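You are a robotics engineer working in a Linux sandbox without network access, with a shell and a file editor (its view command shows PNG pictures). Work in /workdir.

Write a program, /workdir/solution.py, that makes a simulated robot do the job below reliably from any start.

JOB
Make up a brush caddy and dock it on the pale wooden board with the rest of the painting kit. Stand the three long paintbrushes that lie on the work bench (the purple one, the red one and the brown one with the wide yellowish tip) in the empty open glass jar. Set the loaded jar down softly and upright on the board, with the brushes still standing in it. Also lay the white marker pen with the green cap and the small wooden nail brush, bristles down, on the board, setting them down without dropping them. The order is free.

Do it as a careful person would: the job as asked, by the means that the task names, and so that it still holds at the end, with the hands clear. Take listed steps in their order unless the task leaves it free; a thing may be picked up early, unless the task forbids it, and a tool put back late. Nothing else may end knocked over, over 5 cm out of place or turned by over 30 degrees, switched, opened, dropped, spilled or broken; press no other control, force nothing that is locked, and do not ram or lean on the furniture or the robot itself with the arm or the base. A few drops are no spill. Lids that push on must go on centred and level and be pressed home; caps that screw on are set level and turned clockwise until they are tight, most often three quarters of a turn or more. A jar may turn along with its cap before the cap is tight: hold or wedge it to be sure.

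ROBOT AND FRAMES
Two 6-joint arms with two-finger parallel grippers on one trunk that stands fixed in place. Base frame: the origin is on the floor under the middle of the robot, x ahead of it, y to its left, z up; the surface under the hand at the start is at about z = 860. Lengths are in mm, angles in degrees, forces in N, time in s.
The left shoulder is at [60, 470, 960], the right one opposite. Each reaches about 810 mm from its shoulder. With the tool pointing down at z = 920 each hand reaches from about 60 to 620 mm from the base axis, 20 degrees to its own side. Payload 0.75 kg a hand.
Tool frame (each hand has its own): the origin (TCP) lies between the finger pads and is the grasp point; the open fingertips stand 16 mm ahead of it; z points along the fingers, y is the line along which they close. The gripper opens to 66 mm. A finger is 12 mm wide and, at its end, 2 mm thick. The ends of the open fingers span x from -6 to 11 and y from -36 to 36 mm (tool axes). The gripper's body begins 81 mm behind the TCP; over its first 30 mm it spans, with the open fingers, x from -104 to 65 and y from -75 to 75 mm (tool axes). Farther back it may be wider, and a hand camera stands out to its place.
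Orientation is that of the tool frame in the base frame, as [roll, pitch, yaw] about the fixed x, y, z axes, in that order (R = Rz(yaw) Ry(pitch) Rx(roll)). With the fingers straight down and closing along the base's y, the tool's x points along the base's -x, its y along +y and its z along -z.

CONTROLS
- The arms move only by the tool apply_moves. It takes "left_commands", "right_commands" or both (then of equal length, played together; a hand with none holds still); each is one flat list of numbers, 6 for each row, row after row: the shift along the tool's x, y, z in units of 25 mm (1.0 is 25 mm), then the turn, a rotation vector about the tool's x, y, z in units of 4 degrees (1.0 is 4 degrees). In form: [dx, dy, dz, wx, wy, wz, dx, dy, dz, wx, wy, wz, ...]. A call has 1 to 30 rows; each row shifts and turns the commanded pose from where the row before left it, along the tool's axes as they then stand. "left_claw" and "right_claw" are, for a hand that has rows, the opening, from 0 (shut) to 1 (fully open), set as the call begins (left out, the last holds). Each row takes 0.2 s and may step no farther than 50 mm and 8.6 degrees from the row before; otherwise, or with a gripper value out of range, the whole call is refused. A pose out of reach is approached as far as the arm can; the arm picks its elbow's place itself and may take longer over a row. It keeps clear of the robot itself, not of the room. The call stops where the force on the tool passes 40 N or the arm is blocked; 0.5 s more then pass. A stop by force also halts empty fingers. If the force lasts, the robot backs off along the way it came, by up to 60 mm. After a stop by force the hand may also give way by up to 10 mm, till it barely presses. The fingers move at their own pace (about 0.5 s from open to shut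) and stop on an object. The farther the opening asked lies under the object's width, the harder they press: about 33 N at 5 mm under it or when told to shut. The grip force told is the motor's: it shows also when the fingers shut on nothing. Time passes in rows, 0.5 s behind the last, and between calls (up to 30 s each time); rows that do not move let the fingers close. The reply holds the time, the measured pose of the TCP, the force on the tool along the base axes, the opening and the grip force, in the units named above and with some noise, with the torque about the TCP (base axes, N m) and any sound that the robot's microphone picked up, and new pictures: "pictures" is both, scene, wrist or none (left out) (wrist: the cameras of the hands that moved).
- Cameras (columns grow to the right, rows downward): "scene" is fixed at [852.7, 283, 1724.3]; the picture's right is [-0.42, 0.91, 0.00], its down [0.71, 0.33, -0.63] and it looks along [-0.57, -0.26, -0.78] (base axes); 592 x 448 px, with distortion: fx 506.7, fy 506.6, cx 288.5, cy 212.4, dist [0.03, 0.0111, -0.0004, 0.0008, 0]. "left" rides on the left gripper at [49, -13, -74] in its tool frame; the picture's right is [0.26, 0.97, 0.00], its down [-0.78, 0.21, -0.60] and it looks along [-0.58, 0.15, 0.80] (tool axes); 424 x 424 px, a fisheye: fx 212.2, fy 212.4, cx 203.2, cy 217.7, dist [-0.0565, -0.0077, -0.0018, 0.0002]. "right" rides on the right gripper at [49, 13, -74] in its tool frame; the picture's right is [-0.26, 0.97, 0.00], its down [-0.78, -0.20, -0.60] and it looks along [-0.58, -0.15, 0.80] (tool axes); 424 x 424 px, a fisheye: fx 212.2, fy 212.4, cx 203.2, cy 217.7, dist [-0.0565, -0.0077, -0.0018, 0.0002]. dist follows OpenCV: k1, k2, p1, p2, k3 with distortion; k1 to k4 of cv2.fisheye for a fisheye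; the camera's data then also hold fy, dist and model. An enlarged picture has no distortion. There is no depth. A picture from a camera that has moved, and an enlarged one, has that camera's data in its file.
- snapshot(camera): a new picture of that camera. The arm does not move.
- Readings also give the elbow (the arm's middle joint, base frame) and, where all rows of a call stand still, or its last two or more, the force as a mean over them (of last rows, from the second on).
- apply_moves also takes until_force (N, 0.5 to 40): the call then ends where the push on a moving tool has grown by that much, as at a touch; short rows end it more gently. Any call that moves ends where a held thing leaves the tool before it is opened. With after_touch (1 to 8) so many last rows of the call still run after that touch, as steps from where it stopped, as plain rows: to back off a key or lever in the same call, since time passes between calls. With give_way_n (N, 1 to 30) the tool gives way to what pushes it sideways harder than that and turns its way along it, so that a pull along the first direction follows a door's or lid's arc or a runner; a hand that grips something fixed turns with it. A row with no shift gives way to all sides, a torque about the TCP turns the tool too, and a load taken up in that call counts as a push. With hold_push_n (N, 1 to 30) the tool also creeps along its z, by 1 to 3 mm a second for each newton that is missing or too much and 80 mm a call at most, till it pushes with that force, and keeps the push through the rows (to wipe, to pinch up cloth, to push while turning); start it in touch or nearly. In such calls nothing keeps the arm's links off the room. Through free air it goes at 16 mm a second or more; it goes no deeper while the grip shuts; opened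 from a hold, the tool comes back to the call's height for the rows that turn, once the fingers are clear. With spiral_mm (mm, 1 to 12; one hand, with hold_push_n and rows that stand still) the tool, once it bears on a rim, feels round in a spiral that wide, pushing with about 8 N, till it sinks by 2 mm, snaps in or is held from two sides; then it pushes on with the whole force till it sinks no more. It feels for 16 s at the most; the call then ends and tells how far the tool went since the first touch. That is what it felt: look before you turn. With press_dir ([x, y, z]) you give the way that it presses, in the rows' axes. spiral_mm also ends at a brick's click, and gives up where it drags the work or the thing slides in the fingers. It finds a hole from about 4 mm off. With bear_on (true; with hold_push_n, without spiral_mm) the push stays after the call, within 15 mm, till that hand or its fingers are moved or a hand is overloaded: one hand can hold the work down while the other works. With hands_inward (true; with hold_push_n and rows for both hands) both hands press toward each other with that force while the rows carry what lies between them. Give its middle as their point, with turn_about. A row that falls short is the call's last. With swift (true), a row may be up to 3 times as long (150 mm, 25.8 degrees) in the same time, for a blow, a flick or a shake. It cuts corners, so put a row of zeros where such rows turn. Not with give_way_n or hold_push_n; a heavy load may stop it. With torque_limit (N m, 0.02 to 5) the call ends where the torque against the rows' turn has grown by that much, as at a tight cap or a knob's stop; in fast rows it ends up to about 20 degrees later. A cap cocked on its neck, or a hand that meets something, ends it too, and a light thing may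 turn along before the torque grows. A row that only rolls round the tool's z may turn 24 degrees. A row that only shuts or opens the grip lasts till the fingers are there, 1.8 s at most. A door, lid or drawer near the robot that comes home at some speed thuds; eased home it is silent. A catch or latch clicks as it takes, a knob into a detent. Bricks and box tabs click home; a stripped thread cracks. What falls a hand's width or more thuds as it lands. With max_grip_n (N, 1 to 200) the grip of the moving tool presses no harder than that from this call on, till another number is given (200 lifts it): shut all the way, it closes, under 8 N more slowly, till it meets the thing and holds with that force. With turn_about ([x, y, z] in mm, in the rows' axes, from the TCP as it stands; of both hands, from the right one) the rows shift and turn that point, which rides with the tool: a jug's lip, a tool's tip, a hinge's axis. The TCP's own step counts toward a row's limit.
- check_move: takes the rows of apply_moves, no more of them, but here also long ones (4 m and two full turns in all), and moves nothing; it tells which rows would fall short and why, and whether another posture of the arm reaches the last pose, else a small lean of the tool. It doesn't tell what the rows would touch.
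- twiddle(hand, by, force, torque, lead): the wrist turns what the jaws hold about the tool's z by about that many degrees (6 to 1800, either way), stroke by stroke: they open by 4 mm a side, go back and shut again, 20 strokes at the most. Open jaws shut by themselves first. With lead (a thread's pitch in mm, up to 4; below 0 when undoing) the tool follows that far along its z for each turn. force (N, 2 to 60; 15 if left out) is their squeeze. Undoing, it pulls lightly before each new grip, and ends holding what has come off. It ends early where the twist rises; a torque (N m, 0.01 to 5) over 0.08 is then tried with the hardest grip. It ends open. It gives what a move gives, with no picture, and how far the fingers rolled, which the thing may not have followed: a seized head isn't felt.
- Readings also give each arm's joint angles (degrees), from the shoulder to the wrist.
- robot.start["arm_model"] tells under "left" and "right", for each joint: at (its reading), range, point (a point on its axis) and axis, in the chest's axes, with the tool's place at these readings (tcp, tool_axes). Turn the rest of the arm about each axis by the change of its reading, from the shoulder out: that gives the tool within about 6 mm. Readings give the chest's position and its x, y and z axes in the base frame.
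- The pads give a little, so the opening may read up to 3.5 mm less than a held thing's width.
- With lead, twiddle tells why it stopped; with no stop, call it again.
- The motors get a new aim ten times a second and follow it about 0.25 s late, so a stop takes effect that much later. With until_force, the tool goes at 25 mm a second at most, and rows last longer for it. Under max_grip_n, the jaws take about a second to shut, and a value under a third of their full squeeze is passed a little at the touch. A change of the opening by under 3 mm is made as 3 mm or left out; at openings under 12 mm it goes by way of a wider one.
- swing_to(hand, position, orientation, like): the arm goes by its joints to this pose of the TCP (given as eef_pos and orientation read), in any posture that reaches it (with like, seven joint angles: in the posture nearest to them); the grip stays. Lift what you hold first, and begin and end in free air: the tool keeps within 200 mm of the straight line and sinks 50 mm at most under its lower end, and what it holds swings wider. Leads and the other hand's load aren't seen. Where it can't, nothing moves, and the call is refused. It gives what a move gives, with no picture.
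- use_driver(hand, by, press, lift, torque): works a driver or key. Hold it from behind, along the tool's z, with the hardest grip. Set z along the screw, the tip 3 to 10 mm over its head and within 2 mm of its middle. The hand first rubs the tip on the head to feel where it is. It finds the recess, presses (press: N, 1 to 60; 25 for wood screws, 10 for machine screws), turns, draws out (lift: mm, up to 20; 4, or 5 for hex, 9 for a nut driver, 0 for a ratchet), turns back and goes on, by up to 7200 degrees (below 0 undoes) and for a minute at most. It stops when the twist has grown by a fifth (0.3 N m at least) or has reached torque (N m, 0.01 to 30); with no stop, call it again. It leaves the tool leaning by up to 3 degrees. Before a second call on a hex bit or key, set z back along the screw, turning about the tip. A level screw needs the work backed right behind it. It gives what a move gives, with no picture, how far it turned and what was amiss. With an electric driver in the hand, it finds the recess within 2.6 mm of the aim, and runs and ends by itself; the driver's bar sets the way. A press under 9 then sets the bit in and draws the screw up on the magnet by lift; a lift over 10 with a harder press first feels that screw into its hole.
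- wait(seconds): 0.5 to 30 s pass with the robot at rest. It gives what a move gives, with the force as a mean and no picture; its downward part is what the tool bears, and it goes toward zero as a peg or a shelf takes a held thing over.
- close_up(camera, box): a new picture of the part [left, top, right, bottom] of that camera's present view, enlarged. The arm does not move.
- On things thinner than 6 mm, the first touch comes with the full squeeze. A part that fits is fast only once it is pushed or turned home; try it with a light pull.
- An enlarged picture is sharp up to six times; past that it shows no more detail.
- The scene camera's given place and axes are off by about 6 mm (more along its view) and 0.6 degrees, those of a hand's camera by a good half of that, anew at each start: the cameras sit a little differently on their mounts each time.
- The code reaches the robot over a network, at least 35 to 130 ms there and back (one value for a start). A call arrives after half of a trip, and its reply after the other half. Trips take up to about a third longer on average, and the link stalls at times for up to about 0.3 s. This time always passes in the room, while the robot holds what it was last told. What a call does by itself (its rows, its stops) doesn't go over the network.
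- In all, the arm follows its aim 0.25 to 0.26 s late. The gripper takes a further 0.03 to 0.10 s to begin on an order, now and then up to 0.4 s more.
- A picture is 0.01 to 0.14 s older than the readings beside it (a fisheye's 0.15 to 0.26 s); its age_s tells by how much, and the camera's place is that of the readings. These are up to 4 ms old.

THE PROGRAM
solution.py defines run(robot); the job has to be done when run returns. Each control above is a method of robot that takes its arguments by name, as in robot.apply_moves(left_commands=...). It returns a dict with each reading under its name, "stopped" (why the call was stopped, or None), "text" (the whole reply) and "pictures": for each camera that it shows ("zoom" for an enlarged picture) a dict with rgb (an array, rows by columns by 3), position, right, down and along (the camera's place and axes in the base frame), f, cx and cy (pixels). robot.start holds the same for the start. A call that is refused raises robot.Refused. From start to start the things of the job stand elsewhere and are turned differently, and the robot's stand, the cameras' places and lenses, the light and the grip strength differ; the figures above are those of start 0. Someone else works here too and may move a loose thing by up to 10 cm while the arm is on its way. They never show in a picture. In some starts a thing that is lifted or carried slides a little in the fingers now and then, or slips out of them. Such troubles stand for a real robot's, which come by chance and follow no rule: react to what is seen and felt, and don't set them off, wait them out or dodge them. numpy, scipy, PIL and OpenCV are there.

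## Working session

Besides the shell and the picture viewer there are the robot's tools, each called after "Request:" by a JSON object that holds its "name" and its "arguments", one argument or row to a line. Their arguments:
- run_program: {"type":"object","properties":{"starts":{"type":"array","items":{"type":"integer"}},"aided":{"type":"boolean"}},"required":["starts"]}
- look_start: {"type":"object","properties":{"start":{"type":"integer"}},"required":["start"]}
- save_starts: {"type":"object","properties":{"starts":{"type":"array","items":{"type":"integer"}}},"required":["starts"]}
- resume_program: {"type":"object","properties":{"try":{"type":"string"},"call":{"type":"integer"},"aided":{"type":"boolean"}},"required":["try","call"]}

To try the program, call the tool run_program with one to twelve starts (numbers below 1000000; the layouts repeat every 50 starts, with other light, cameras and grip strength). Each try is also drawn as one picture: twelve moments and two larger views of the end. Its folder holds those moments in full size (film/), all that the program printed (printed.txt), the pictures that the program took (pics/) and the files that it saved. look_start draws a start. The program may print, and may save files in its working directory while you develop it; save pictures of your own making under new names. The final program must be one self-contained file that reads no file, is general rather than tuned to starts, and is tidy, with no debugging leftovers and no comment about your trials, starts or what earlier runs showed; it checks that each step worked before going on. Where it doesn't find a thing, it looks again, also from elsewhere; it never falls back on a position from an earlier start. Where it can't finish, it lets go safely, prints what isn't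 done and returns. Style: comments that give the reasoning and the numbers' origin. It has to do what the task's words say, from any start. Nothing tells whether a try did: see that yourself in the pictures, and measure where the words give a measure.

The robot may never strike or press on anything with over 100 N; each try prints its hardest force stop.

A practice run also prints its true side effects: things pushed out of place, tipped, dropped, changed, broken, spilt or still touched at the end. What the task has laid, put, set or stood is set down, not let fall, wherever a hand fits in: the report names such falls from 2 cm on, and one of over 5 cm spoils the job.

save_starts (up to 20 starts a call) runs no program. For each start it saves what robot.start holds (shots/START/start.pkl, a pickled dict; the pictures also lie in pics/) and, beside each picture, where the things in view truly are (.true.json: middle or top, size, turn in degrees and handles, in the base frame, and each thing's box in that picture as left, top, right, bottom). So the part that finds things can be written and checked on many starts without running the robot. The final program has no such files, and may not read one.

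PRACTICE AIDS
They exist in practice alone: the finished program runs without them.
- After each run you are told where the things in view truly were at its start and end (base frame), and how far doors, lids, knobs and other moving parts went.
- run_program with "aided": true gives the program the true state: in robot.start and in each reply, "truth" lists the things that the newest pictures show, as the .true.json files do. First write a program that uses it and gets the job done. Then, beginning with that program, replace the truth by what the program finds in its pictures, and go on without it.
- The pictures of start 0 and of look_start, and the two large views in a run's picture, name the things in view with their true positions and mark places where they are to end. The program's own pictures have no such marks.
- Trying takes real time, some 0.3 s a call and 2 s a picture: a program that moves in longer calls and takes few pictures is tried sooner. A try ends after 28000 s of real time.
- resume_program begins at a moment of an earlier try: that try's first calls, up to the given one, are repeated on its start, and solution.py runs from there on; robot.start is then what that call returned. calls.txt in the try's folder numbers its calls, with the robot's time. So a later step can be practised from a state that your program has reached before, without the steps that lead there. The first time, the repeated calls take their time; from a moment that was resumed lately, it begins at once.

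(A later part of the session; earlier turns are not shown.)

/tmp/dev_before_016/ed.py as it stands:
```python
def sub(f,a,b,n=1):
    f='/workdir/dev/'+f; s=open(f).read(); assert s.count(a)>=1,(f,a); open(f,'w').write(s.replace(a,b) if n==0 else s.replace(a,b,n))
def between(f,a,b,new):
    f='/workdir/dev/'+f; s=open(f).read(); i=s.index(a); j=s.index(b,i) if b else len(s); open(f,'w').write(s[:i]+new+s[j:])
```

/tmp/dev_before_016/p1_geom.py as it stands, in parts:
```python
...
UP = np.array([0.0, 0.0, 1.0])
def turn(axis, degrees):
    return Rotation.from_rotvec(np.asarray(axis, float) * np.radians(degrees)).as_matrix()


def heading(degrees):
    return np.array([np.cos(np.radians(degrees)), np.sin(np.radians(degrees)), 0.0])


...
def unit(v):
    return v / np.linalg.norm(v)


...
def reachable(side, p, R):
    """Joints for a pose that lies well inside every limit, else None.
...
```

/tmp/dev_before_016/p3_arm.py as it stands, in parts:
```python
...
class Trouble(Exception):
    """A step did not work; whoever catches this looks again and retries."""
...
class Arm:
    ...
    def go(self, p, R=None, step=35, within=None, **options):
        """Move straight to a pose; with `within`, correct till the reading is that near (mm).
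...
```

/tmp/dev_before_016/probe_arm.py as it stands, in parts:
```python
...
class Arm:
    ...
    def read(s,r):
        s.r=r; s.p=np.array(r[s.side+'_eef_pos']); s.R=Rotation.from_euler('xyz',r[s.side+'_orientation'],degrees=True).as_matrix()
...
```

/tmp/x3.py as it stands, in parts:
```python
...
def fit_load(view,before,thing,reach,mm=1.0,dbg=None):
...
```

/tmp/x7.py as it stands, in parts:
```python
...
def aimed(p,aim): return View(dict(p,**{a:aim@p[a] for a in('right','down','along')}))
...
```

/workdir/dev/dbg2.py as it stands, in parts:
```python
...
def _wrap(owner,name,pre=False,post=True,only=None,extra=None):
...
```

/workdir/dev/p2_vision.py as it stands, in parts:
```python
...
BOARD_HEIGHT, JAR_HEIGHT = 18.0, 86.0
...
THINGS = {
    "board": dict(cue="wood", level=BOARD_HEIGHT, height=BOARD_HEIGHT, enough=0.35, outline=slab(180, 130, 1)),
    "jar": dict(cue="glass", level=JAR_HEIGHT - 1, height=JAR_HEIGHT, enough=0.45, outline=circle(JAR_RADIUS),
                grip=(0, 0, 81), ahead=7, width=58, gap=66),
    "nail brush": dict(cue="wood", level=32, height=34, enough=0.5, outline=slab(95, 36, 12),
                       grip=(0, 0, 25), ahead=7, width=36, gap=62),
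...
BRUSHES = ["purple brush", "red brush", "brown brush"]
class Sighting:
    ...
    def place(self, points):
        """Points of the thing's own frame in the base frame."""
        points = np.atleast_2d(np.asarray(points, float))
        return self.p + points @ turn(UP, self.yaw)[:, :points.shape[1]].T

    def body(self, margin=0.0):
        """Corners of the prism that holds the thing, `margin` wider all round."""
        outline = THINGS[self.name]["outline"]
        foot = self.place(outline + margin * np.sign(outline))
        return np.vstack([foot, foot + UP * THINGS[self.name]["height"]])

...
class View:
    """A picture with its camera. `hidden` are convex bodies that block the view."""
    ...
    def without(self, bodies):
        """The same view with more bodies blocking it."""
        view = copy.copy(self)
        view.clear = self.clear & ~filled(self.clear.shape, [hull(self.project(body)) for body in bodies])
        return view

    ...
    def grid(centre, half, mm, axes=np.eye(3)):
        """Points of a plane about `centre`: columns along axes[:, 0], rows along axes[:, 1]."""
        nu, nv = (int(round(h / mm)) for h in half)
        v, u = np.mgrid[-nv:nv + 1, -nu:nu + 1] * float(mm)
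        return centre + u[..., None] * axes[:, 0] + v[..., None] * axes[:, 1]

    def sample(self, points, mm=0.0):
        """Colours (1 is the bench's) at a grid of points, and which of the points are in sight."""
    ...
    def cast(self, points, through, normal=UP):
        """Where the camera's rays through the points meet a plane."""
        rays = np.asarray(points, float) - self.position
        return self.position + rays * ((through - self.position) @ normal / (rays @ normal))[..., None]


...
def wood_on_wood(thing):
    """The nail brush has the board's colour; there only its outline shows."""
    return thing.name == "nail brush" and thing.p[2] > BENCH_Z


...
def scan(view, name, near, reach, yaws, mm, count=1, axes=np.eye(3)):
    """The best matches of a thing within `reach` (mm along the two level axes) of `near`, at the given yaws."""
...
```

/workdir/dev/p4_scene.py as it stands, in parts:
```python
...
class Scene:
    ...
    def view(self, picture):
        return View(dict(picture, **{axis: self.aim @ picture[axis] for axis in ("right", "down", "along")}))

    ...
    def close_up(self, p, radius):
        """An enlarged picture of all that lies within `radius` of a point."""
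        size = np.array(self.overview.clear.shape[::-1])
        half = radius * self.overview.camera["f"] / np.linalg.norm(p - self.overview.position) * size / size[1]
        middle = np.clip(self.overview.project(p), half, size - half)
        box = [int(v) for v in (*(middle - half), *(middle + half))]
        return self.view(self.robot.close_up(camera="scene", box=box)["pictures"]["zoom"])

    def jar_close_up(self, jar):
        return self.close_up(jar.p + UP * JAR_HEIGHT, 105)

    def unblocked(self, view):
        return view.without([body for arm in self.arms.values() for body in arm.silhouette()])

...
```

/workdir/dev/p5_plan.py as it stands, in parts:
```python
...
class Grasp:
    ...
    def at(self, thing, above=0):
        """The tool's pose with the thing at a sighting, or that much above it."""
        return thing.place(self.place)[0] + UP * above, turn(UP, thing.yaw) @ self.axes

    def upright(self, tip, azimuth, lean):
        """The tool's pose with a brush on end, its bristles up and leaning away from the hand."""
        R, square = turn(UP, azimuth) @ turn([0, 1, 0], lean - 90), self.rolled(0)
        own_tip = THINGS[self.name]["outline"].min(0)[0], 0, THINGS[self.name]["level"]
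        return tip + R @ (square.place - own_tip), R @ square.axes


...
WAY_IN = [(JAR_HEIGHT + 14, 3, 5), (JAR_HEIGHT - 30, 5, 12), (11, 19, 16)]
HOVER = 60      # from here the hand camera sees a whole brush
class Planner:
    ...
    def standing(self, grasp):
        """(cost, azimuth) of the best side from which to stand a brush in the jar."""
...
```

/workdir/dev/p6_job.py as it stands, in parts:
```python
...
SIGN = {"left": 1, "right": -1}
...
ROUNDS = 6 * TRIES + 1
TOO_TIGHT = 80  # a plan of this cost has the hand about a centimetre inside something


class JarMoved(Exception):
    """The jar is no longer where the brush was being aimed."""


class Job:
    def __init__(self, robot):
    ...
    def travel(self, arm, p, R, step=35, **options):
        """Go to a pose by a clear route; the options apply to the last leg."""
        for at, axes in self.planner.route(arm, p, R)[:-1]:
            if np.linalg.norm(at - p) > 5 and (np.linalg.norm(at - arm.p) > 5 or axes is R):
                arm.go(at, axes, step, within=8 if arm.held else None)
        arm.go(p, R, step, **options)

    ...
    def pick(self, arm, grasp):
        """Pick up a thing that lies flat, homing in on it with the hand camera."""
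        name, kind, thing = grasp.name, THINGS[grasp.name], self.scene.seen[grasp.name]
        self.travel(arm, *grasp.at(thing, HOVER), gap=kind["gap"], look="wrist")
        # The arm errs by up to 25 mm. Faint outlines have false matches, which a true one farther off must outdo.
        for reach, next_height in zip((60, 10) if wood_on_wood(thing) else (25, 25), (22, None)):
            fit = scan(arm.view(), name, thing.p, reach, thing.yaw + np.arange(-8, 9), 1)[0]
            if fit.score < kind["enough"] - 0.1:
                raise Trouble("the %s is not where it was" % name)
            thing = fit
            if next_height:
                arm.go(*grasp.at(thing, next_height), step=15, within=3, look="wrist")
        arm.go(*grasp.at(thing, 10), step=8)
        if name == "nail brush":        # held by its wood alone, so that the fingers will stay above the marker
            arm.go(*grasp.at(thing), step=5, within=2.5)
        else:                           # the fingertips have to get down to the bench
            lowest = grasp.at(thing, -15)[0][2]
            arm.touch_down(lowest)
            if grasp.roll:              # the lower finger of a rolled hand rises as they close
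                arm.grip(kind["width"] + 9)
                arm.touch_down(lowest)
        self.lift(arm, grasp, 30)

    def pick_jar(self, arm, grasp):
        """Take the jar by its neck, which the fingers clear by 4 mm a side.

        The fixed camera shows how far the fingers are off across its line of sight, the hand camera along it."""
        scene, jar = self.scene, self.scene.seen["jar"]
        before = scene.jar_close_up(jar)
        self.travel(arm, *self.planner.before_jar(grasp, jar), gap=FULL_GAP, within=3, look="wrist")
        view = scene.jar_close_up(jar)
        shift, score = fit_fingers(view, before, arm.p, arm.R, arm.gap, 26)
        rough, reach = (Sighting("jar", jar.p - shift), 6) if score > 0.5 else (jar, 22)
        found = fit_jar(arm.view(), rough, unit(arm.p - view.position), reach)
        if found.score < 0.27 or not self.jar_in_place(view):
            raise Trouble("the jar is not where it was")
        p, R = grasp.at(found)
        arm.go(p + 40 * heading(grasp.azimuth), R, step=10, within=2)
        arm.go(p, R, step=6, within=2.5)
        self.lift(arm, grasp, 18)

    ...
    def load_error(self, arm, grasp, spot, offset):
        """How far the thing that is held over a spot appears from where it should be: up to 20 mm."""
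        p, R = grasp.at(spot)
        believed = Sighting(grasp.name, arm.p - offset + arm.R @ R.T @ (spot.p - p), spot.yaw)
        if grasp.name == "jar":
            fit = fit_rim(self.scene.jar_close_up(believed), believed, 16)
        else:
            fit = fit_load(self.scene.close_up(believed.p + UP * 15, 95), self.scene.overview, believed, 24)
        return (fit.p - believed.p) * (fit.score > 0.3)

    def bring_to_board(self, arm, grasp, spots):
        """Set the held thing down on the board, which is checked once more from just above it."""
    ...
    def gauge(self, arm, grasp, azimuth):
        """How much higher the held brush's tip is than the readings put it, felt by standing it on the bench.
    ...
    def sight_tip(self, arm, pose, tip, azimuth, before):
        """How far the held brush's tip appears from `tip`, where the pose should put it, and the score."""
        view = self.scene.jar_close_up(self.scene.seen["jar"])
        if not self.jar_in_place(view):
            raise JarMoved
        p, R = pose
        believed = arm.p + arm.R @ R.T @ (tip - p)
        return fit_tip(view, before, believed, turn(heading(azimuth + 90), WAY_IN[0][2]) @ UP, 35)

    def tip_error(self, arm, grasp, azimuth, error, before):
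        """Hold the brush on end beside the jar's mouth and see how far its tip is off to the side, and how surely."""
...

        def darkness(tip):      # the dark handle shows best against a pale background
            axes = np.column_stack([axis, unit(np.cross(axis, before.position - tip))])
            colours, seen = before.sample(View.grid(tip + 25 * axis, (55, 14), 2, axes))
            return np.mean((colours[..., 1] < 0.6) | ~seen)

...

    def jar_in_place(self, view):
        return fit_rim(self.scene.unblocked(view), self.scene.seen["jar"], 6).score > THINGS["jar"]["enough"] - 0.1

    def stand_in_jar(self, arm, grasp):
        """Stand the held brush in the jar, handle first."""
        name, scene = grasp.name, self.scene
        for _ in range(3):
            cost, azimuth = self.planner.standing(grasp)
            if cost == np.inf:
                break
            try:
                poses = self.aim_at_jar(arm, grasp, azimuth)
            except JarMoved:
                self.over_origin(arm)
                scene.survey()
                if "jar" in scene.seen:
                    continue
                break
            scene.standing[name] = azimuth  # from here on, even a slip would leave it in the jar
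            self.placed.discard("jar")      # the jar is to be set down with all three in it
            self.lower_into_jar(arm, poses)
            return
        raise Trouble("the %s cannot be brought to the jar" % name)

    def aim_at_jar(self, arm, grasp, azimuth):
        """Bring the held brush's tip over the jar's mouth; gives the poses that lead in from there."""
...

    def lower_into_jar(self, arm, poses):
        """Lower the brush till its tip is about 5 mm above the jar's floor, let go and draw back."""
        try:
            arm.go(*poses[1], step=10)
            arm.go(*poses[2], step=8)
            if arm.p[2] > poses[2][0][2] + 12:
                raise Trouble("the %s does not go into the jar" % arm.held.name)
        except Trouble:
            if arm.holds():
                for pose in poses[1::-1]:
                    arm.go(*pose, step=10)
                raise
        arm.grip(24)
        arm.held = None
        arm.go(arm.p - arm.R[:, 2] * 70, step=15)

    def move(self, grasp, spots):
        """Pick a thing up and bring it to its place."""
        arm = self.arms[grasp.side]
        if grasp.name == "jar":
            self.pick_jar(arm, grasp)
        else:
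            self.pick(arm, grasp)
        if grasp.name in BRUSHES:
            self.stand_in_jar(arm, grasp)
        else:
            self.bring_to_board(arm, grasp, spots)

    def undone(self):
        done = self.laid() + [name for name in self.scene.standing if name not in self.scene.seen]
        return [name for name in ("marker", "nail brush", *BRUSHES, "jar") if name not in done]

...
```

```bash
cd /workdir && cat dev/p5_plan.py; cat dev/build.sh; cat dev/ed.py
```

```text
# ------------------------------------------------------------------ planning

class Solid:
    """Convex bodies that move as one, for measuring how near they come to points."""

    def __init__(self, bodies):
        faces = [np.unique(ConvexHull(body).equations.round(2), axis=0) for body in bodies]
        self.corners, self.faces = np.vstack(bodies), np.vstack(faces)
        self.firsts = np.cumsum([0] + [len(f) for f in faces[:-1]])

    def clearance(self, points, p=0.0, R=np.eye(3)):
        """The least distance (30 at most, below 0 inside) of the points from the bodies at a pose."""
        own = (points - p) @ R
        own = own[np.all((own > self.corners.min(0) - 30) & (own < self.corners.max(0) + 30), axis=1)]
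        if not len(own):
            return 30.0
        beyond = own @ self.faces[:, :3].T + self.faces[:, 3]
        return min(np.maximum.reduceat(beyond, self.firsts, axis=1).min(), 30.0)


class Grasp:
    """A way to hold a thing: the tool's axes and place in the thing's own frame.

    The tool's x points along `azimuth` there; it is leant by `tilt` and rolled about the thing's length."""

    def __init__(self, side, name, azimuth, tilt, roll=0):
        self.side, self.name, self.azimuth, self.tilt, self.roll = side, name, azimuth, tilt, roll
        self.axes = turn([1, 0, 0], roll) @ tool_axes(azimuth, tilt)
        self.place = THINGS[name]["grip"] - self.axes[:, 2] * THINGS[name]["ahead"]

    def rolled(self, roll):
        """The same hold on a round thing, turned about its length."""
        return Grasp(self.side, self.name, self.azimuth, self.tilt, roll)

    def load(self):
        return (Sighting(self.name, np.zeros(3)).body() - self.place) @ self.axes

    def at(self, thing, above=0):
        """The tool's pose with the thing at a sighting, or that much above it."""
        return thing.place(self.place)[0] + UP * above, turn(UP, thing.yaw) @ self.axes

    def upright(self, tip, azimuth, lean):
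        """The tool's pose with a brush on end, its bristles up and leaning away from the hand."""
        R, square = turn(UP, azimuth) @ turn([0, 1, 0], lean - 90), self.rolled(0)
        own_tip = THINGS[self.name]["outline"].min(0)[0], 0, THINGS[self.name]["level"]
        return tip + R @ (square.place - own_tip), R @ square.axes


def cheapest(options):
    """The (cost, choice) pair of least cost."""
    return min(options, key=lambda option: option[0], default=(np.inf, None))


def crowding(room, wanted):
    return max(wanted - room, 0) ** 2 / wanted


# Places on the board (x, y, yaw in its frame) that leave 15 mm or more between the things.
LAYOUT = {"marker": (0, -43, 0), "nail brush": (-43, 23, 142), "jar": (47, 22, 0)}
# Missing toward the edge does less harm than landing on something, by about so many mm.
EDGE_SLACK = {"marker": 2, "nail brush": 11, "jar": 5}
# A brush's way into the jar: its tip's height, how far that is toward the hand, and the lean.
# It ends almost as it will rest, with the tip at the near wall, so that it has no way to fall.
WAY_IN = [(JAR_HEIGHT + 14, 3, 5), (JAR_HEIGHT - 30, 5, 12), (11, 19, 16)]
HOVER = 60      # from here the hand camera sees a whole brush


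class Planner:
    """Chooses hands, grasps, places and routes, by their cost in reach and in room."""

    def __init__(self, scene):
        self.scene = scene

    def cost(self, side, poses, hand, obstacles):
        total = 0.0
        for p, R in poses:
            q = reachable(side, p, R)
            if q is None:
                return np.inf
            # A stretched elbow, a straight wrist or a joint near its end leaves no room for corrections.
            total += (crowding(q[2], STRETCHED) * 1.5 + max(30 - q[4], 0) / 6
                      + np.maximum(12 - np.minimum(q - JOINT_LOW, JOINT_HIGH - q), 0).sum() / 6)
            # One view overrates the clutter's height, so it counts for less than known things.
            total += (crowding(hand.clearance(obstacles, p, R), 22)
                      + crowding(hand.clearance(self.scene.clutter, p, R), 22) / 4)
        return total

    def grasps(self, name):
        """(cost, grasp) for each way to pick a thing up that is within reach."""
        thing, hand = self.scene.seen[name], Solid(hand_bodies(THINGS[name]["gap"]))
        obstacles = self.scene.obstacles(name, "board" if thing.p[2] > BENCH_Z else None)
        if name == "jar":       # from the robot's side, the hand halfway down so as to stay under the brushes
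            azimuths, tilts, best, rolls = range(110, 251, 10), (-35, -45, -55), -45, [0]
        elif name in BRUSHES:   # leant toward the handle, the hand will slope down toward the jar
            azimuths, tilts, best, rolls = [180], range(-20, 26, 5), 15, [0, 10, -10, 20, -20]
        else:
            azimuths, tilts, best = [0, 180], range(-40, 31, 10), 0
            rolls = [0, 15, -15] if name == "marker" else [0]
        for side, azimuth, tilt in product(SHOULDER, azimuths, tilts):
            options = []
            for roll in rolls:
                grasp = Grasp(side, name, azimuth, tilt, roll)
                poses = [grasp.at(thing), self.before_jar(grasp, thing) if name == "jar" else grasp.at(thing, HOVER)]
                options.append((self.cost(side, poses, hand, obstacles) + abs(tilt - best) / 10 + abs(roll) / 5, grasp))
            cost, grasp = cheapest(options)
            if cost < np.inf:
                yield cost, grasp

    @staticmethod
    def before_jar(grasp, jar):
        """The pose in front of the jar from which the fingers slide level round its neck."""
        p, R = grasp.at(jar)
        return p + 55 * heading(jar.yaw + grasp.azimuth), R

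    def setting(self, grasp, spot):
        """(cost, (grasp, spot)) of the best way to set a thing down at a spot, turned as it may be."""
        name = grasp.name
        hand = Solid(hand_bodies(THINGS[name]["width"] + 10))
        obstacles = self.scene.obstacles(name, "board", "standing" if name == "jar" else None)
        options = []
        for swing, roll in product((0, 20, -20, 40, -40) if name == "jar" else (0, 180),
                                   (0, 15, -15, 30, -30) if name == "marker" else [0]):
            hold, turned = grasp.rolled(roll), Sighting(name, spot.p, (0 if name == "jar" else spot.yaw) + swing)
            cost = self.cost(grasp.side, [hold.at(turned), hold.at(turned, 40)], hand, obstacles)
            options.append((cost + abs(roll) / 5 + abs(wrap(swing, 180)) / 40, (hold, turned)))
        return cheapest(options)

    def standing(self, grasp):
        """(cost, azimuth) of the best side from which to stand a brush in the jar."""
        jar, hand = self.scene.seen["jar"], Solid(hand_bodies(24))
        obstacles = self.scene.obstacles(grasp.name, "standing")
        # Near straight ahead, both hands lean their brushes the same way, clear of the hand that comes next.
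        return cheapest((self.cost(grasp.side, [grasp.upright(jar.p + UP * height, azimuth, lean)
                                                for height, lean in ((JAR_HEIGHT + 30, 5), (11, 16))], hand, obstacles)
                         + abs(azimuth) / 25, azimuth) for azimuth in range(-70, 71, 10))

    def gauging_spot(self, grasp, azimuth):
        """A bare spot near the jar on which the held brush can be stood on end, or None."""
        jar, hand = self.scene.seen["jar"], Solid(hand_bodies(10) + [grasp.rolled(0).load()])
        obstacles, options = self.scene.obstacles(grasp.name), []
        for spot in self.scene.bare_spots(jar.p):
            # Near the jar the arm errs alike; 130 mm off, the jar can't have been pushed there meanwhile.
            distance = np.linalg.norm(spot - jar.p)
            if distance > 130:
                poses = [grasp.upright(spot + UP * height, azimuth, WAY_IN[0][2]) for height in (-20, 30)]
                options.append((self.cost(grasp.side, poses, hand, obstacles) + distance / 40, spot))
        cost, spot = cheapest(options)
        return spot if cost < 25 else None

    def best_grasp(self, name, spot=None):
        """(cost, grasp) for picking a thing up and bringing it to its place."""
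        best = np.inf, None
        for cost, grasp in sorted(self.grasps(name), key=lambda option: option[0]):
            if cost < best[0]:
                onward = self.standing(grasp) if name in BRUSHES else self.setting(grasp, spot)
                best = cheapest([best, (cost + onward[0], grasp)])
        return best

    def cost_after_docking(self, name, spots):
        """What moving a thing would cost if the jar stood on the board already."""
        later = copy.copy(self.scene)
        later.seen = dict(later.seen, jar=Sighting("jar", spots["jar"].p))
        return Planner(later).best_grasp(name, spots.get(name))[0]

    def spots(self, mirror):
        """The layout on the board as it lies now, mirrored along its length and its width by two signs."""
        board = self.scene.seen["board"]
        return {name: Sighting(name, board.place(np.multiply((x, y), mirror))[0] + UP * BOARD_HEIGHT,
                               board.yaw + yaw * mirror[0] * mirror[1]) for name, (x, y, yaw) in LAYOUT.items()}

    def layout(self):
        """The spots that agree with what is on the board, and of those the ones that are easiest to reach."""
        seen, options = self.scene.seen, []
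        laid = [name for name in LAYOUT if self.scene.on_board(name)]
        for mirror in product((1, -1), repeat=2):
            spots = self.spots(mirror)
            cost = sum(np.linalg.norm(seen[name].p - spots[name].p) for name in laid)
            if len(laid) < 2:   # the board may overhang the near edge of the bench, so the heavy jar goes far from that
                cost += -spots["jar"].p[0] / 15 + sum(min(self.best_grasp(name, spots[name])[0], 50)
                                                      for name in LAYOUT if name in seen and name not in laid)
            options.append((cost, spots))
        return cheapest(options)[1]

    def roomiest(self, name, spots):
        """(room, spot): a thing's spot, shifted to where the others leave it the most room."""
        scene, spot = self.scene, spots[name]
        others = [scene.seen[other] if scene.on_board(other) else spots[other] for other in LAYOUT if other != name]
        points = np.vstack([other.ring(5) for other in others])
        solid, ring, options = Solid([spot.body()]), spot.ring(0), []
        for shift in View.grid(np.zeros(3), (24, 24), 2).reshape(-1, 3):
            inset = scene.seen["board"].inset(ring + shift)
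            room = min(solid.clearance(points, shift), inset + EDGE_SLACK[name] * (inset > 1))
            options.append((np.linalg.norm(shift) / 20 - room, (room, Sighting(name, spot.p + shift, spot.yaw))))
        return cheapest(options)[1]

    def in_the_way(self, laid, spots):
        """If too little room is left for a thing that is still to come, the laid one that is farthest off its spot."""
        if laid and any(self.roomiest(name, spots)[0] < 8 for name in LAYOUT if not self.scene.on_board(name)):
            return max(laid, key=lambda name: np.linalg.norm(self.scene.seen[name].p - spots[name].p))
        return None

    def route(self, arm, p, R):
        """Poses on the lowest way to a pose that keeps the hand and its load clear of everything."""
        name = arm.held and arm.held.name
        solid = Solid(arm.bodies())
        obstacles = self.scene.obstacles(name)
        wanted = 16 if name == "jar" else 28        # the lower the jar is carried, the less a slip can harm it
        if joints_for(arm.side, p, R) is None:
            raise Trouble("the %s hand cannot reach %s" % (arm.side, np.round(p)))
        options = []
        for rise, pull in product((0, 20, 40, 70, 110, 160, 220), (0, 80)):
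            level = min(arm.p[2], p[2]) + rise
            stops = [(self.raised(arm.side, at, axes, level, pull), axes) for at, axes in ((arm.p, arm.R), (p, R))]
            stops.append((p, R))
            path = [arm.q]
            for at, axes in stops:
                leg = arm.route(path[-1], at, axes, 15)
                if leg is None:
                    break
                path += leg
            else:
                cost = len(path) / 10 + pull / 40
                for at, axes in (pose_at(arm.side, q) for q in path):
                    lowest = at[2] + (solid.corners @ axes[2]).min() - BENCH_Z
                    cost += (crowding(min(solid.clearance(obstacles, at, axes), lowest), wanted)
                             + crowding(solid.clearance(self.scene.clutter, at, axes), wanted) / 4)
                options.append((cost, stops))
        if not options:
            raise Trouble("the %s hand has no way to %s" % (arm.side, np.round(p)))
        return cheapest(options)[1]

    @staticmethod
    def raised(side, p, R, level, pull):
        """A point over p at the level, drawn toward the shoulder by `pull` and as far as reach demands."""
        inward = unit(at_height(SHOULDER[side] - p, 0))
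        for extra in range(0, 200, 10):
            point = at_height(p, max(p[2], level)) + inward * (pull + extra)
            q = reachable(side, point, R)
            if q is not None and q[2] > min(45, joints_for(side, p, R)[2] - 2):
                return point
        return at_height(p, max(p[2], level))


cd /workdir
cat dev/p[0-6]_*.py > solution.py
[ "$1" = dev ] && cat dev/dbg2.py >> solution.py
python3 -c "import solution"
def sub(f,a,b,n=1):
    f='/workdir/dev/'+f; s=open(f).read(); assert s.count(a)>=1,(f,a); open(f,'w').write(s.replace(a,b) if n==0 else s.replace(a,b,n))
def between(f,a,b,new):
    f='/workdir/dev/'+f; s=open(f).read(); i=s.index(a); j=s.index(b,i) if b else len(s); open(f,'w').write(s[:i]+new+s[j:])
```

```bash
cd /workdir && cat dev/dbg2.py; cat dev/common.py; cat dev/logsheet.py; ls runs | tail -20
```

```text
# ======================= DEV LOGGER =======================
import pickle,time,traceback,builtins
np.set_printoptions(precision=1,suppress=True,linewidth=220)
TN={'purple brush':'purple flat brush','red brush':'red flat brush','brown brush':'wide bristle brush','marker':'marker pen','nail brush':'nail brush','board':'birch painting panel','jar':'open empty jar'}
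LOG=[]; TAG=['']; TRUE={}; JOB=[]; TRACE=[]; NOTES=[]
def print(*a):
    s=' '.join(map(str,a)); TRACE.append(s)
    if s.startswith(('Looking','Not in','   STOP','   SOUND')): NOTES.append('%d %s'%(len(LOG)-1,s.strip().replace('Looking again: ','')[:70]))
def _truth(r):
    for t in r.get('truth') or []:
        o=TRUE.get(t['name']); TRUE[t['name']]=t
        if o and 'centre' in t and 'centre' in o:
            d=np.array(t['centre'])-o['centre']; held=[TN[a.held.name] for a in JOB[0].arms.values() if a.held] if JOB else []
            if 'open empty jar' in held: held+=[TN[b] for b in BRUSHES]
            if t['name'] not in held and (np.linalg.norm(d)>4 or abs(wrap(t.get('yaw',0)-o.get('yaw',0)))>8):
                print('   ~%d'%(len(LOG)-1),t['name'],'by',d,'to',t['centre'],'yaw',o.get('yaw'),t.get('yaw'),'tilt',t.get('tilt'))
                if np.linalg.norm(d)>25 or t['name'] not in [TN[b] for b in BRUSHES] and np.linalg.norm(d)>8: NOTES.append('~%d %s %s'%(len(LOG)-1,t['name'][:10],d.astype(int)))
        if t['name']=='open empty jar' and t['tilt']>6 and not(o and o['tilt']>6): NOTES.append('%d jar tilt %d'%(len(LOG)-1,t['tilt']))
class Logged:
    def __init__(s,robot): s._r=robot; s.start=robot.start; s.Refused=robot.Refused; LOG.append(('start',robot.start)); _truth(robot.start)
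    def __getattr__(s,n):
        f=getattr(s._r,n)
        def g(**k):
            r=f(**k); r['call']=(n,k); LOG.append((TAG[-1],r)); _truth(r)
            if r.get('stopped'): print('   STOP %d'%(len(LOG)-1),r['stopped'])
            snd=[l for l in r.get('text','').split('\n') if 'sound' in l.lower() or 'hear' in l.lower()]
            if snd: print('   SOUND %d'%(len(LOG)-1),snd)
            return r
        return g
def _err(f):
    t=TRUE.get(TN[f.name])
    if not t: return ''
    return 'err %s %.0f'%((f.p-t['centre'])[:2],0 if f.name=='jar' else wrap(f.yaw-t['yaw'],180 if f.name in('board','nail brush') else 360))
def _t(n):
    t=TRUE.get(TN[n]); return t and (t['centre'],t['yaw'],t['tilt'],t.get('foot_top_z'))
def _fmt(v):
    if isinstance(v,Grasp): return '<%s %s az%d t%d r%d>'%(v.side,v.name,v.azimuth,v.tilt,v.roll)
    if isinstance(v,Sighting): return '<%s %s y%.0f s%.2f %s>'%(v.name,v.p,v.yaw,v.score,_err(v))
    if isinstance(v,tuple): return ' '.join(map(_fmt,v))
    if isinstance(v,(float,np.floating)): return '%.2f'%v
    if isinstance(v,list) and v and isinstance(v[0],Sighting): return _fmt(v[0])
    if isinstance(v,(Arm,View,Job,Scene,Planner,dict,list)) or getattr(v,'ndim',0)==2: return ''
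    return str(v)
def _wrap(owner,name,pre=False,post=True,only=None,extra=None):
    f=owner.get(name) if isinstance(owner,dict) else getattr(owner,name,None)
    if f is None: return
    def g(*a,**k):
        top=TAG[-1]; show=only is None or top in only
        if pre and show: print('%d'%len(LOG),name,_fmt(a))
        TAG.append(name if pre else top)
        try: r=f(*a,**k)
        finally: TAG.pop()
        if post and show: print('  %d'%(len(LOG)-1),name,'->',_fmt(r),extra(a,r) if extra else '')
        return r
    if isinstance(owner,dict): owner[name]=g
    else: setattr(owner,name,g)
_G=globals()
def _touch(a,r):
    arm=a[0]; s='z %.1f gap %.1f F %s'%(arm.p[2],arm.gap,arm.reply[arm.side+'_force'])
    if arm.held and TRUE:
        t=_t(arm.held.name); s+=' '+str(t)
        if min(abs(_foot(arm.held.name)-860),abs(_foot(arm.held.name)-878))>2.5: NOTES.append('%d touch %s foot %d'%(len(LOG)-1,arm.held.name,t[3][0]))
    return s
def _foot(n): return _t(n)[0][2]-9 if n=='marker' else _t(n)[3][0]
def _inset(n):
    b=TRUE[TN['board']]; t=TRUE[TN[n]]
    return Sighting('board',b['centre'],b['yaw']).inset(Sighting(n,t['centre'],t['yaw']).ring(0))
def _apart(n,m):
    a,b=(Sighting(k,at_height(TRUE[TN[k]]['centre'],0),TRUE[TN[k]]['yaw']) for k in(n,m))
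    return Solid([a.body()]).clearance(b.ring(9))
def _over(a,r):
    if not TRUE: return ''
    arm=a[1]; b=TRUE[TN[arm.held.name]]; h=heading(b['yaw']); c=abs(np.cos(np.radians(b['yaw']-bearing(arm.R[:,2]))))
    lean=np.radians(min(abs(90-b['tilt'])/max(c,0.3),12)); tip=np.array(b['centre'])+THINGS[arm.held.name]['outline'].min(0)[0]*(h*np.sin(lean)+UP*np.cos(lean))
    d=tip-TRUE[TN['jar']]['centre']-UP*43
    if np.hypot(*d[:2])>15 or abs(d[2]-WAY_IN[0][0]+JAR_HEIGHT)>7: NOTES.append('%d tip at %s'%(len(LOG)-1,d.round()))
    return 'true tip rel rim %s'%d
for _n in('calibrate','search','pick','pick_jar','bring_to_board','stand_in_jar','lower_into_jar','set_down'): _wrap(Job,_n,True,False)
_wrap(Scene,'survey',True,False); _wrap(Scene,'inspect'); _wrap(Scene,'board_moved'); _wrap(Planner,'in_the_way'); _wrap(Scene,'has_fallen',extra=lambda a,r:_fmt(a[2]))
_wrap(_G,'scan',only=['pick']); _wrap(_G,'fit_rim',only=['pick_jar','stand_in_jar','bring_to_board']); _wrap(_G,'fit_tip'); _wrap(_G,'fit_fingers'); _wrap(_G,'fit_jar'); _wrap(_G,'fit_load'); _wrap(Job,'load_error')
_wrap(Planner,'roomiest',only=['bring_to_board']); _wrap(Planner,'standing',only=['stand_in_jar']); _wrap(Planner,'cost_after_docking'); _wrap(Planner,'gauging_spot'); _wrap(Job,'gauge'); _wrap(Job,'aim_at_jar',extra=_over)
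_wrap(Arm,'touch_down',extra=_touch); _wrap(Scene,'hidden',extra=lambda a,r:a[2].name)
_wrap(Job,'lift',extra=lambda a,r:'gap %.1f'%a[1].gap)
_wrap(Job,'lower_into_jar',extra=lambda a,r:TRUE and str([_t(n) for n in BRUSHES+['jar'] if _t(n)[0][2]>890]))
_i=Job.__init__
def _init(s,r): _i(s,r); JOB.append(s)
Job.__init__=_init
_run=run
def run(robot):
    t0=time.process_time()
    try: _run(Logged(robot))
    except Exception: builtins.print(traceback.format_exc()[-900:]); print(traceback.format_exc())
    finally:
        end='calls %d cpu %.0f'%(len(LOG),time.process_time()-t0); print('END',end)
        if TRUE:
            for n in TN: print('   ',n,_t(n))
            j=np.array(_t('jar')[0]); bad=[n for n in BRUSHES if np.hypot(*(_t(n)[0]-j)[:2])>45 or abs(_t(n)[3][0]-882)>9 or _t(n)[3][1]<1030]
            bad+=[n for n in LAYOUT if abs(_foot(n)-878)>2 or _inset(n)<-6 or n!='marker' and _t(n)[2]>5]
            end=('BAD %s '%bad if bad else 'OK ')+end+' inset %s apart %s'%([int(_inset(n)) for n in LAYOUT],[int(_apart(*p)) for p in(('marker','nail brush'),('marker','jar'),('nail brush','jar'))])
        builtins.print(end,'|','; '.join(NOTES[:9]))
        open('trace.txt','w').write('\n'.join(TRACE))
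        for _,r in LOG:
            for p in (r.get('pictures') or {}).values(): p['rgb']=cv2.imencode('.jpg',np.ascontiguousarray(p['rgb'][:,:,::-1]),[cv2.IMWRITE_JPEG_QUALITY,97,cv2.IMWRITE_JPEG_SAMPLING_FACTOR,cv2.IMWRITE_JPEG_SAMPLING_FACTOR_444])[1]
        pickle.dump(LOG,open('log.pkl','wb'))
import pickle,json,time,sys,glob
exec(''.join(open(f).read() for f in sorted(glob.glob('/workdir/dev/p[0-6]_*.py'))))
np.set_printoptions(precision=2,suppress=True,linewidth=200)
TN={'purple brush':'purple flat brush','red brush':'red flat brush','brown brush':'wide bristle brush','marker':'marker pen','nail brush':'nail brush','board':'birch painting panel','jar':'open empty jar'}
def load(s): return pickle.load(open(f'/workdir/shots/{s}/start.pkl','rb'))
def true(s,cam='scene'): return {t['name']:t for t in json.load(open(f'/workdir/shots/{s}/pics/000_{cam}.true.json'))['things']}
def rundir(n):
    a,_,b=str(n).partition('.'); return glob.glob('/workdir/runs/%03d_start%s'%(int(a),b or '*'))[0]
def log(n):
    L=pickle.load(open(rundir(n)+'/log.pkl','rb'))
    for _,r in L:
        for p in (r.get('pictures') or {}).values():
            if p['rgb'].ndim<3: p['rgb']=cv2.imdecode(p['rgb'],1)[:,:,::-1].copy()
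    return L
exec(open('/workdir/dev/common.py').read())
# logsheet.py cols run:idx[,idx..] ...
cols=int(sys.argv[1]); ims=[]
for a in sys.argv[2:]:
    run,ix=a.split(':'); L=log(run)
    for i in ix.split(','):
      for k in ([int(i)] if i.lstrip('-').isdigit() else [k for k,(t,r) in enumerate(L) if t==i]):
        t,r=L[k]
        for c,p in (r.get('pictures') or {}).items():
            im=p['rgb'][:,:,::-1].copy(); im=cv2.resize(im,(int(im.shape[1]*424/im.shape[0]),424),interpolation=cv2.INTER_AREA)
            cv2.putText(im,f'{run} {k} {t}',(3,15),0,0.55,(0,255,255),1); ims.append(im)
w=max(i.shape[1] for i in ims); ims=[np.pad(i,((0,0),(0,w-i.shape[1]),(0,0))) for i in ims]
while len(ims)%cols: ims.append(ims[0]*0)
cv2.imwrite('/workdir/view/a.png',np.vstack([np.hstack(ims[i:i+cols]) for i in range(0,len(ims),cols)]))
015_start16
015_start17
015_start2
015_start6
016_start14
016_start16
016_start18
016_start19
016_start20
016_start21
016_start22
016_start23
017_start24
017_start25
017_start26
017_start27
017_start28
017_start29
017_start30
017_start31
```

```bash
cd /workdir && cp -r dev /tmp/dev_before_018 && cat > /tmp/e5.py <<'EOF'
exec(open('/workdir/dev/ed.py').read())
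F='p6_job.py'
sub(F,'''class JarMoved(Exception):
    """The jar is no longer where the brush was being aimed."""


''','')
between(F,'''        name, kind, thing = grasp.name, THINGS[grasp.name], self.scene.seen[grasp.name]
        self.travel(arm, *grasp.at(thing, HOVER)''','''            if next_height:''','''        name, kind = grasp.name, THINGS[grasp.name]
        thing = seen = self.scene.seen[name]
        self.travel(arm, *grasp.at(thing, HOVER), gap=kind["gap"], look="wrist")
        # The arm errs by up to 30 mm. The search goes farther along the thing, and all round a faint
        # one, so that a thing that has been moved is not taken for a partial match at its old place.
        for reach, next_height in zip((60, 10) if wood_on_wood(thing) else ((60, 25), (60, 25)), (22, None)):
            thing = scan(arm.view(), name, thing.p, reach, thing.yaw + np.arange(-8, 9), 1, axes=turn(UP, thing.yaw))[0]
            if thing.score < kind["enough"] - 0.1 or np.linalg.norm(thing.p - seen.p) > 40:
                raise Trouble("the %s is not where it was" % name)
''')
sub(F,'''            fit = fit_load(self.scene.close_up(believed.p + UP * 15, 95), self.scene.overview, believed, 24)
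        return (fit.p - believed.p) * (fit.score > 0.3)''','''            view = self.scene.close_up(believed.p + UP * 15, 95)
            fit = scan(view, grasp.name, believed.p, 24, believed.yaw + np.array([-3, 0, 3]), 1)[0]
        return (fit.p - believed.p) * (fit.score > 0.25)    # the fingers hide part of it''')
sub(F,'''            raise JarMoved
''','''            raise Trouble("the jar is not where it was")
''')
between(F,'''        def darkness(tip):''','''    def jar_in_place''','''        def paleness(tip):      # the dark handle shows best against the bench, the brightest thing in blue
            axes = np.column_stack([axis, unit(np.cross(axis, before.position - tip))])
            colours, seen = before.sample(View.grid(tip + 25 * axis, (55, 14), 2, axes))
            return np.mean(np.minimum(colours[..., 2], 1) * seen)

        tips = [jar.p + UP * (JAR_HEIGHT + 25) + 45 * heading(azimuth + swing) for swing in range(120, 241, 30)]
        tips = [tip for tip in tips if reachable(arm.side, *grasp.upright(tip - error, azimuth, lean)) is not None]
        best = None, 0.0
        for tip in sorted(tips, key=paleness, reverse=True)[:3]:
            pose = grasp.upright(tip - error, azimuth, lean)
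            self.travel(arm, *pose, step=30, within=4)
            best = max(best, self.sight_tip(arm, pose, tip, azimuth, before), key=lambda sighting: sighting[1])
            if best[1] > CLEAR_TIP:
                break
        if best[1] < FAINT_TIP:
            raise Trouble("the tip of the %s does not show" % grasp.name)
        return best

''')
between(F,'''    def stand_in_jar(self''','''    def lower_into_jar''','''    def aim_at_jar(self, arm, grasp, azimuth, before):
        """Bring the held brush's tip over the jar's mouth; gives the poses that lead in from there."""
        scene, jar = self.scene, self.scene.seen["jar"]
        error = UP * self.gauge(arm, grasp, azimuth)
        shift, surety = self.tip_error(arm, grasp, azimuth, error, before)
        # Each brush goes in beside those before it, not onto them.
        foot = jar.p + heading(azimuth + 90) * SIGN[arm.side] * 8 * min(len(scene.standing), 1)
        tips = [(foot + UP * height - heading(azimuth) * near, lean) for height, near, lean in WAY_IN]
        tip = tips[0][0]
        up_the_shaft = unit(before.cast(tip + UP * 50, tip) - tip)
        for _ in range(3):
            error = error + shift
            poses = [grasp.upright(at - error, azimuth, lean) for at, lean in tips]
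            arm.go(*poses[0], step=15, within=3)
            shift, score = self.sight_tip(arm, poses[0], tip, azimuth, before)
            # Against another brush the tip is lost and the brush looks shorter; a clear sighting just before has to do then.
            lost = score < FAINT_TIP or shift @ up_the_shaft > 0.9 * np.linalg.norm(shift)
            if score >= FAINT_TIP and np.linalg.norm(shift) < 5 or lost and surety > CLEAR_TIP:
                return poses
            if score < FAINT_TIP:
                break
            surety = score
        raise Trouble("the tip of the %s does not stay over the jar" % grasp.name)

''')
between(F,'''    def move(self, grasp, spots):''','''    def undone''','''    def stand_in_jar(self, arm, grasp):
        """Pick a brush up and stand it in the jar, handle first."""
        name, scene = grasp.name, self.scene
        # The backdrop against which the tip will be sighted, taken while no hand is in front of it.
        before = scene.unblocked(scene.jar_close_up(scene.seen["jar"])).without([scene.seen[name].body(3)])
        azimuth = self.planner.standing(grasp)[1]
        self.pick(arm, grasp)
        poses = self.aim_at_jar(arm, grasp, azimuth, before)
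        scene.standing[name] = azimuth      # from here on, even a slip would leave it in the jar
        self.placed.discard("jar")          # the jar is to be set down with all three in it
        self.lower_into_jar(arm, poses)

    def move(self, grasp, spots):
        """Pick a thing up and bring it to its place."""
        arm = self.arms[grasp.side]
        if grasp.name in BRUSHES:
            self.stand_in_jar(arm, grasp)
        else:
            (self.pick_jar if grasp.name == "jar" else self.pick)(arm, grasp)
            self.bring_to_board(arm, grasp, spots)

''')
sub(F,'''TOO_TIGHT = 80''','''FAINT_TIP, CLEAR_TIP = 0.6, 0.9     # scores of a brush's tip: a part of the shaft alone can give the first
TOO_TIGHT = 80''')
sub('dbg2.py',"only=['pick']); _wrap(_G,'fit_rim'","only=['pick','bring_to_board']); _wrap(_G,'fit_rim'")
EOF
python3 /tmp/e5.py && sh dev/build.sh dev && echo built
```

```text
built
```

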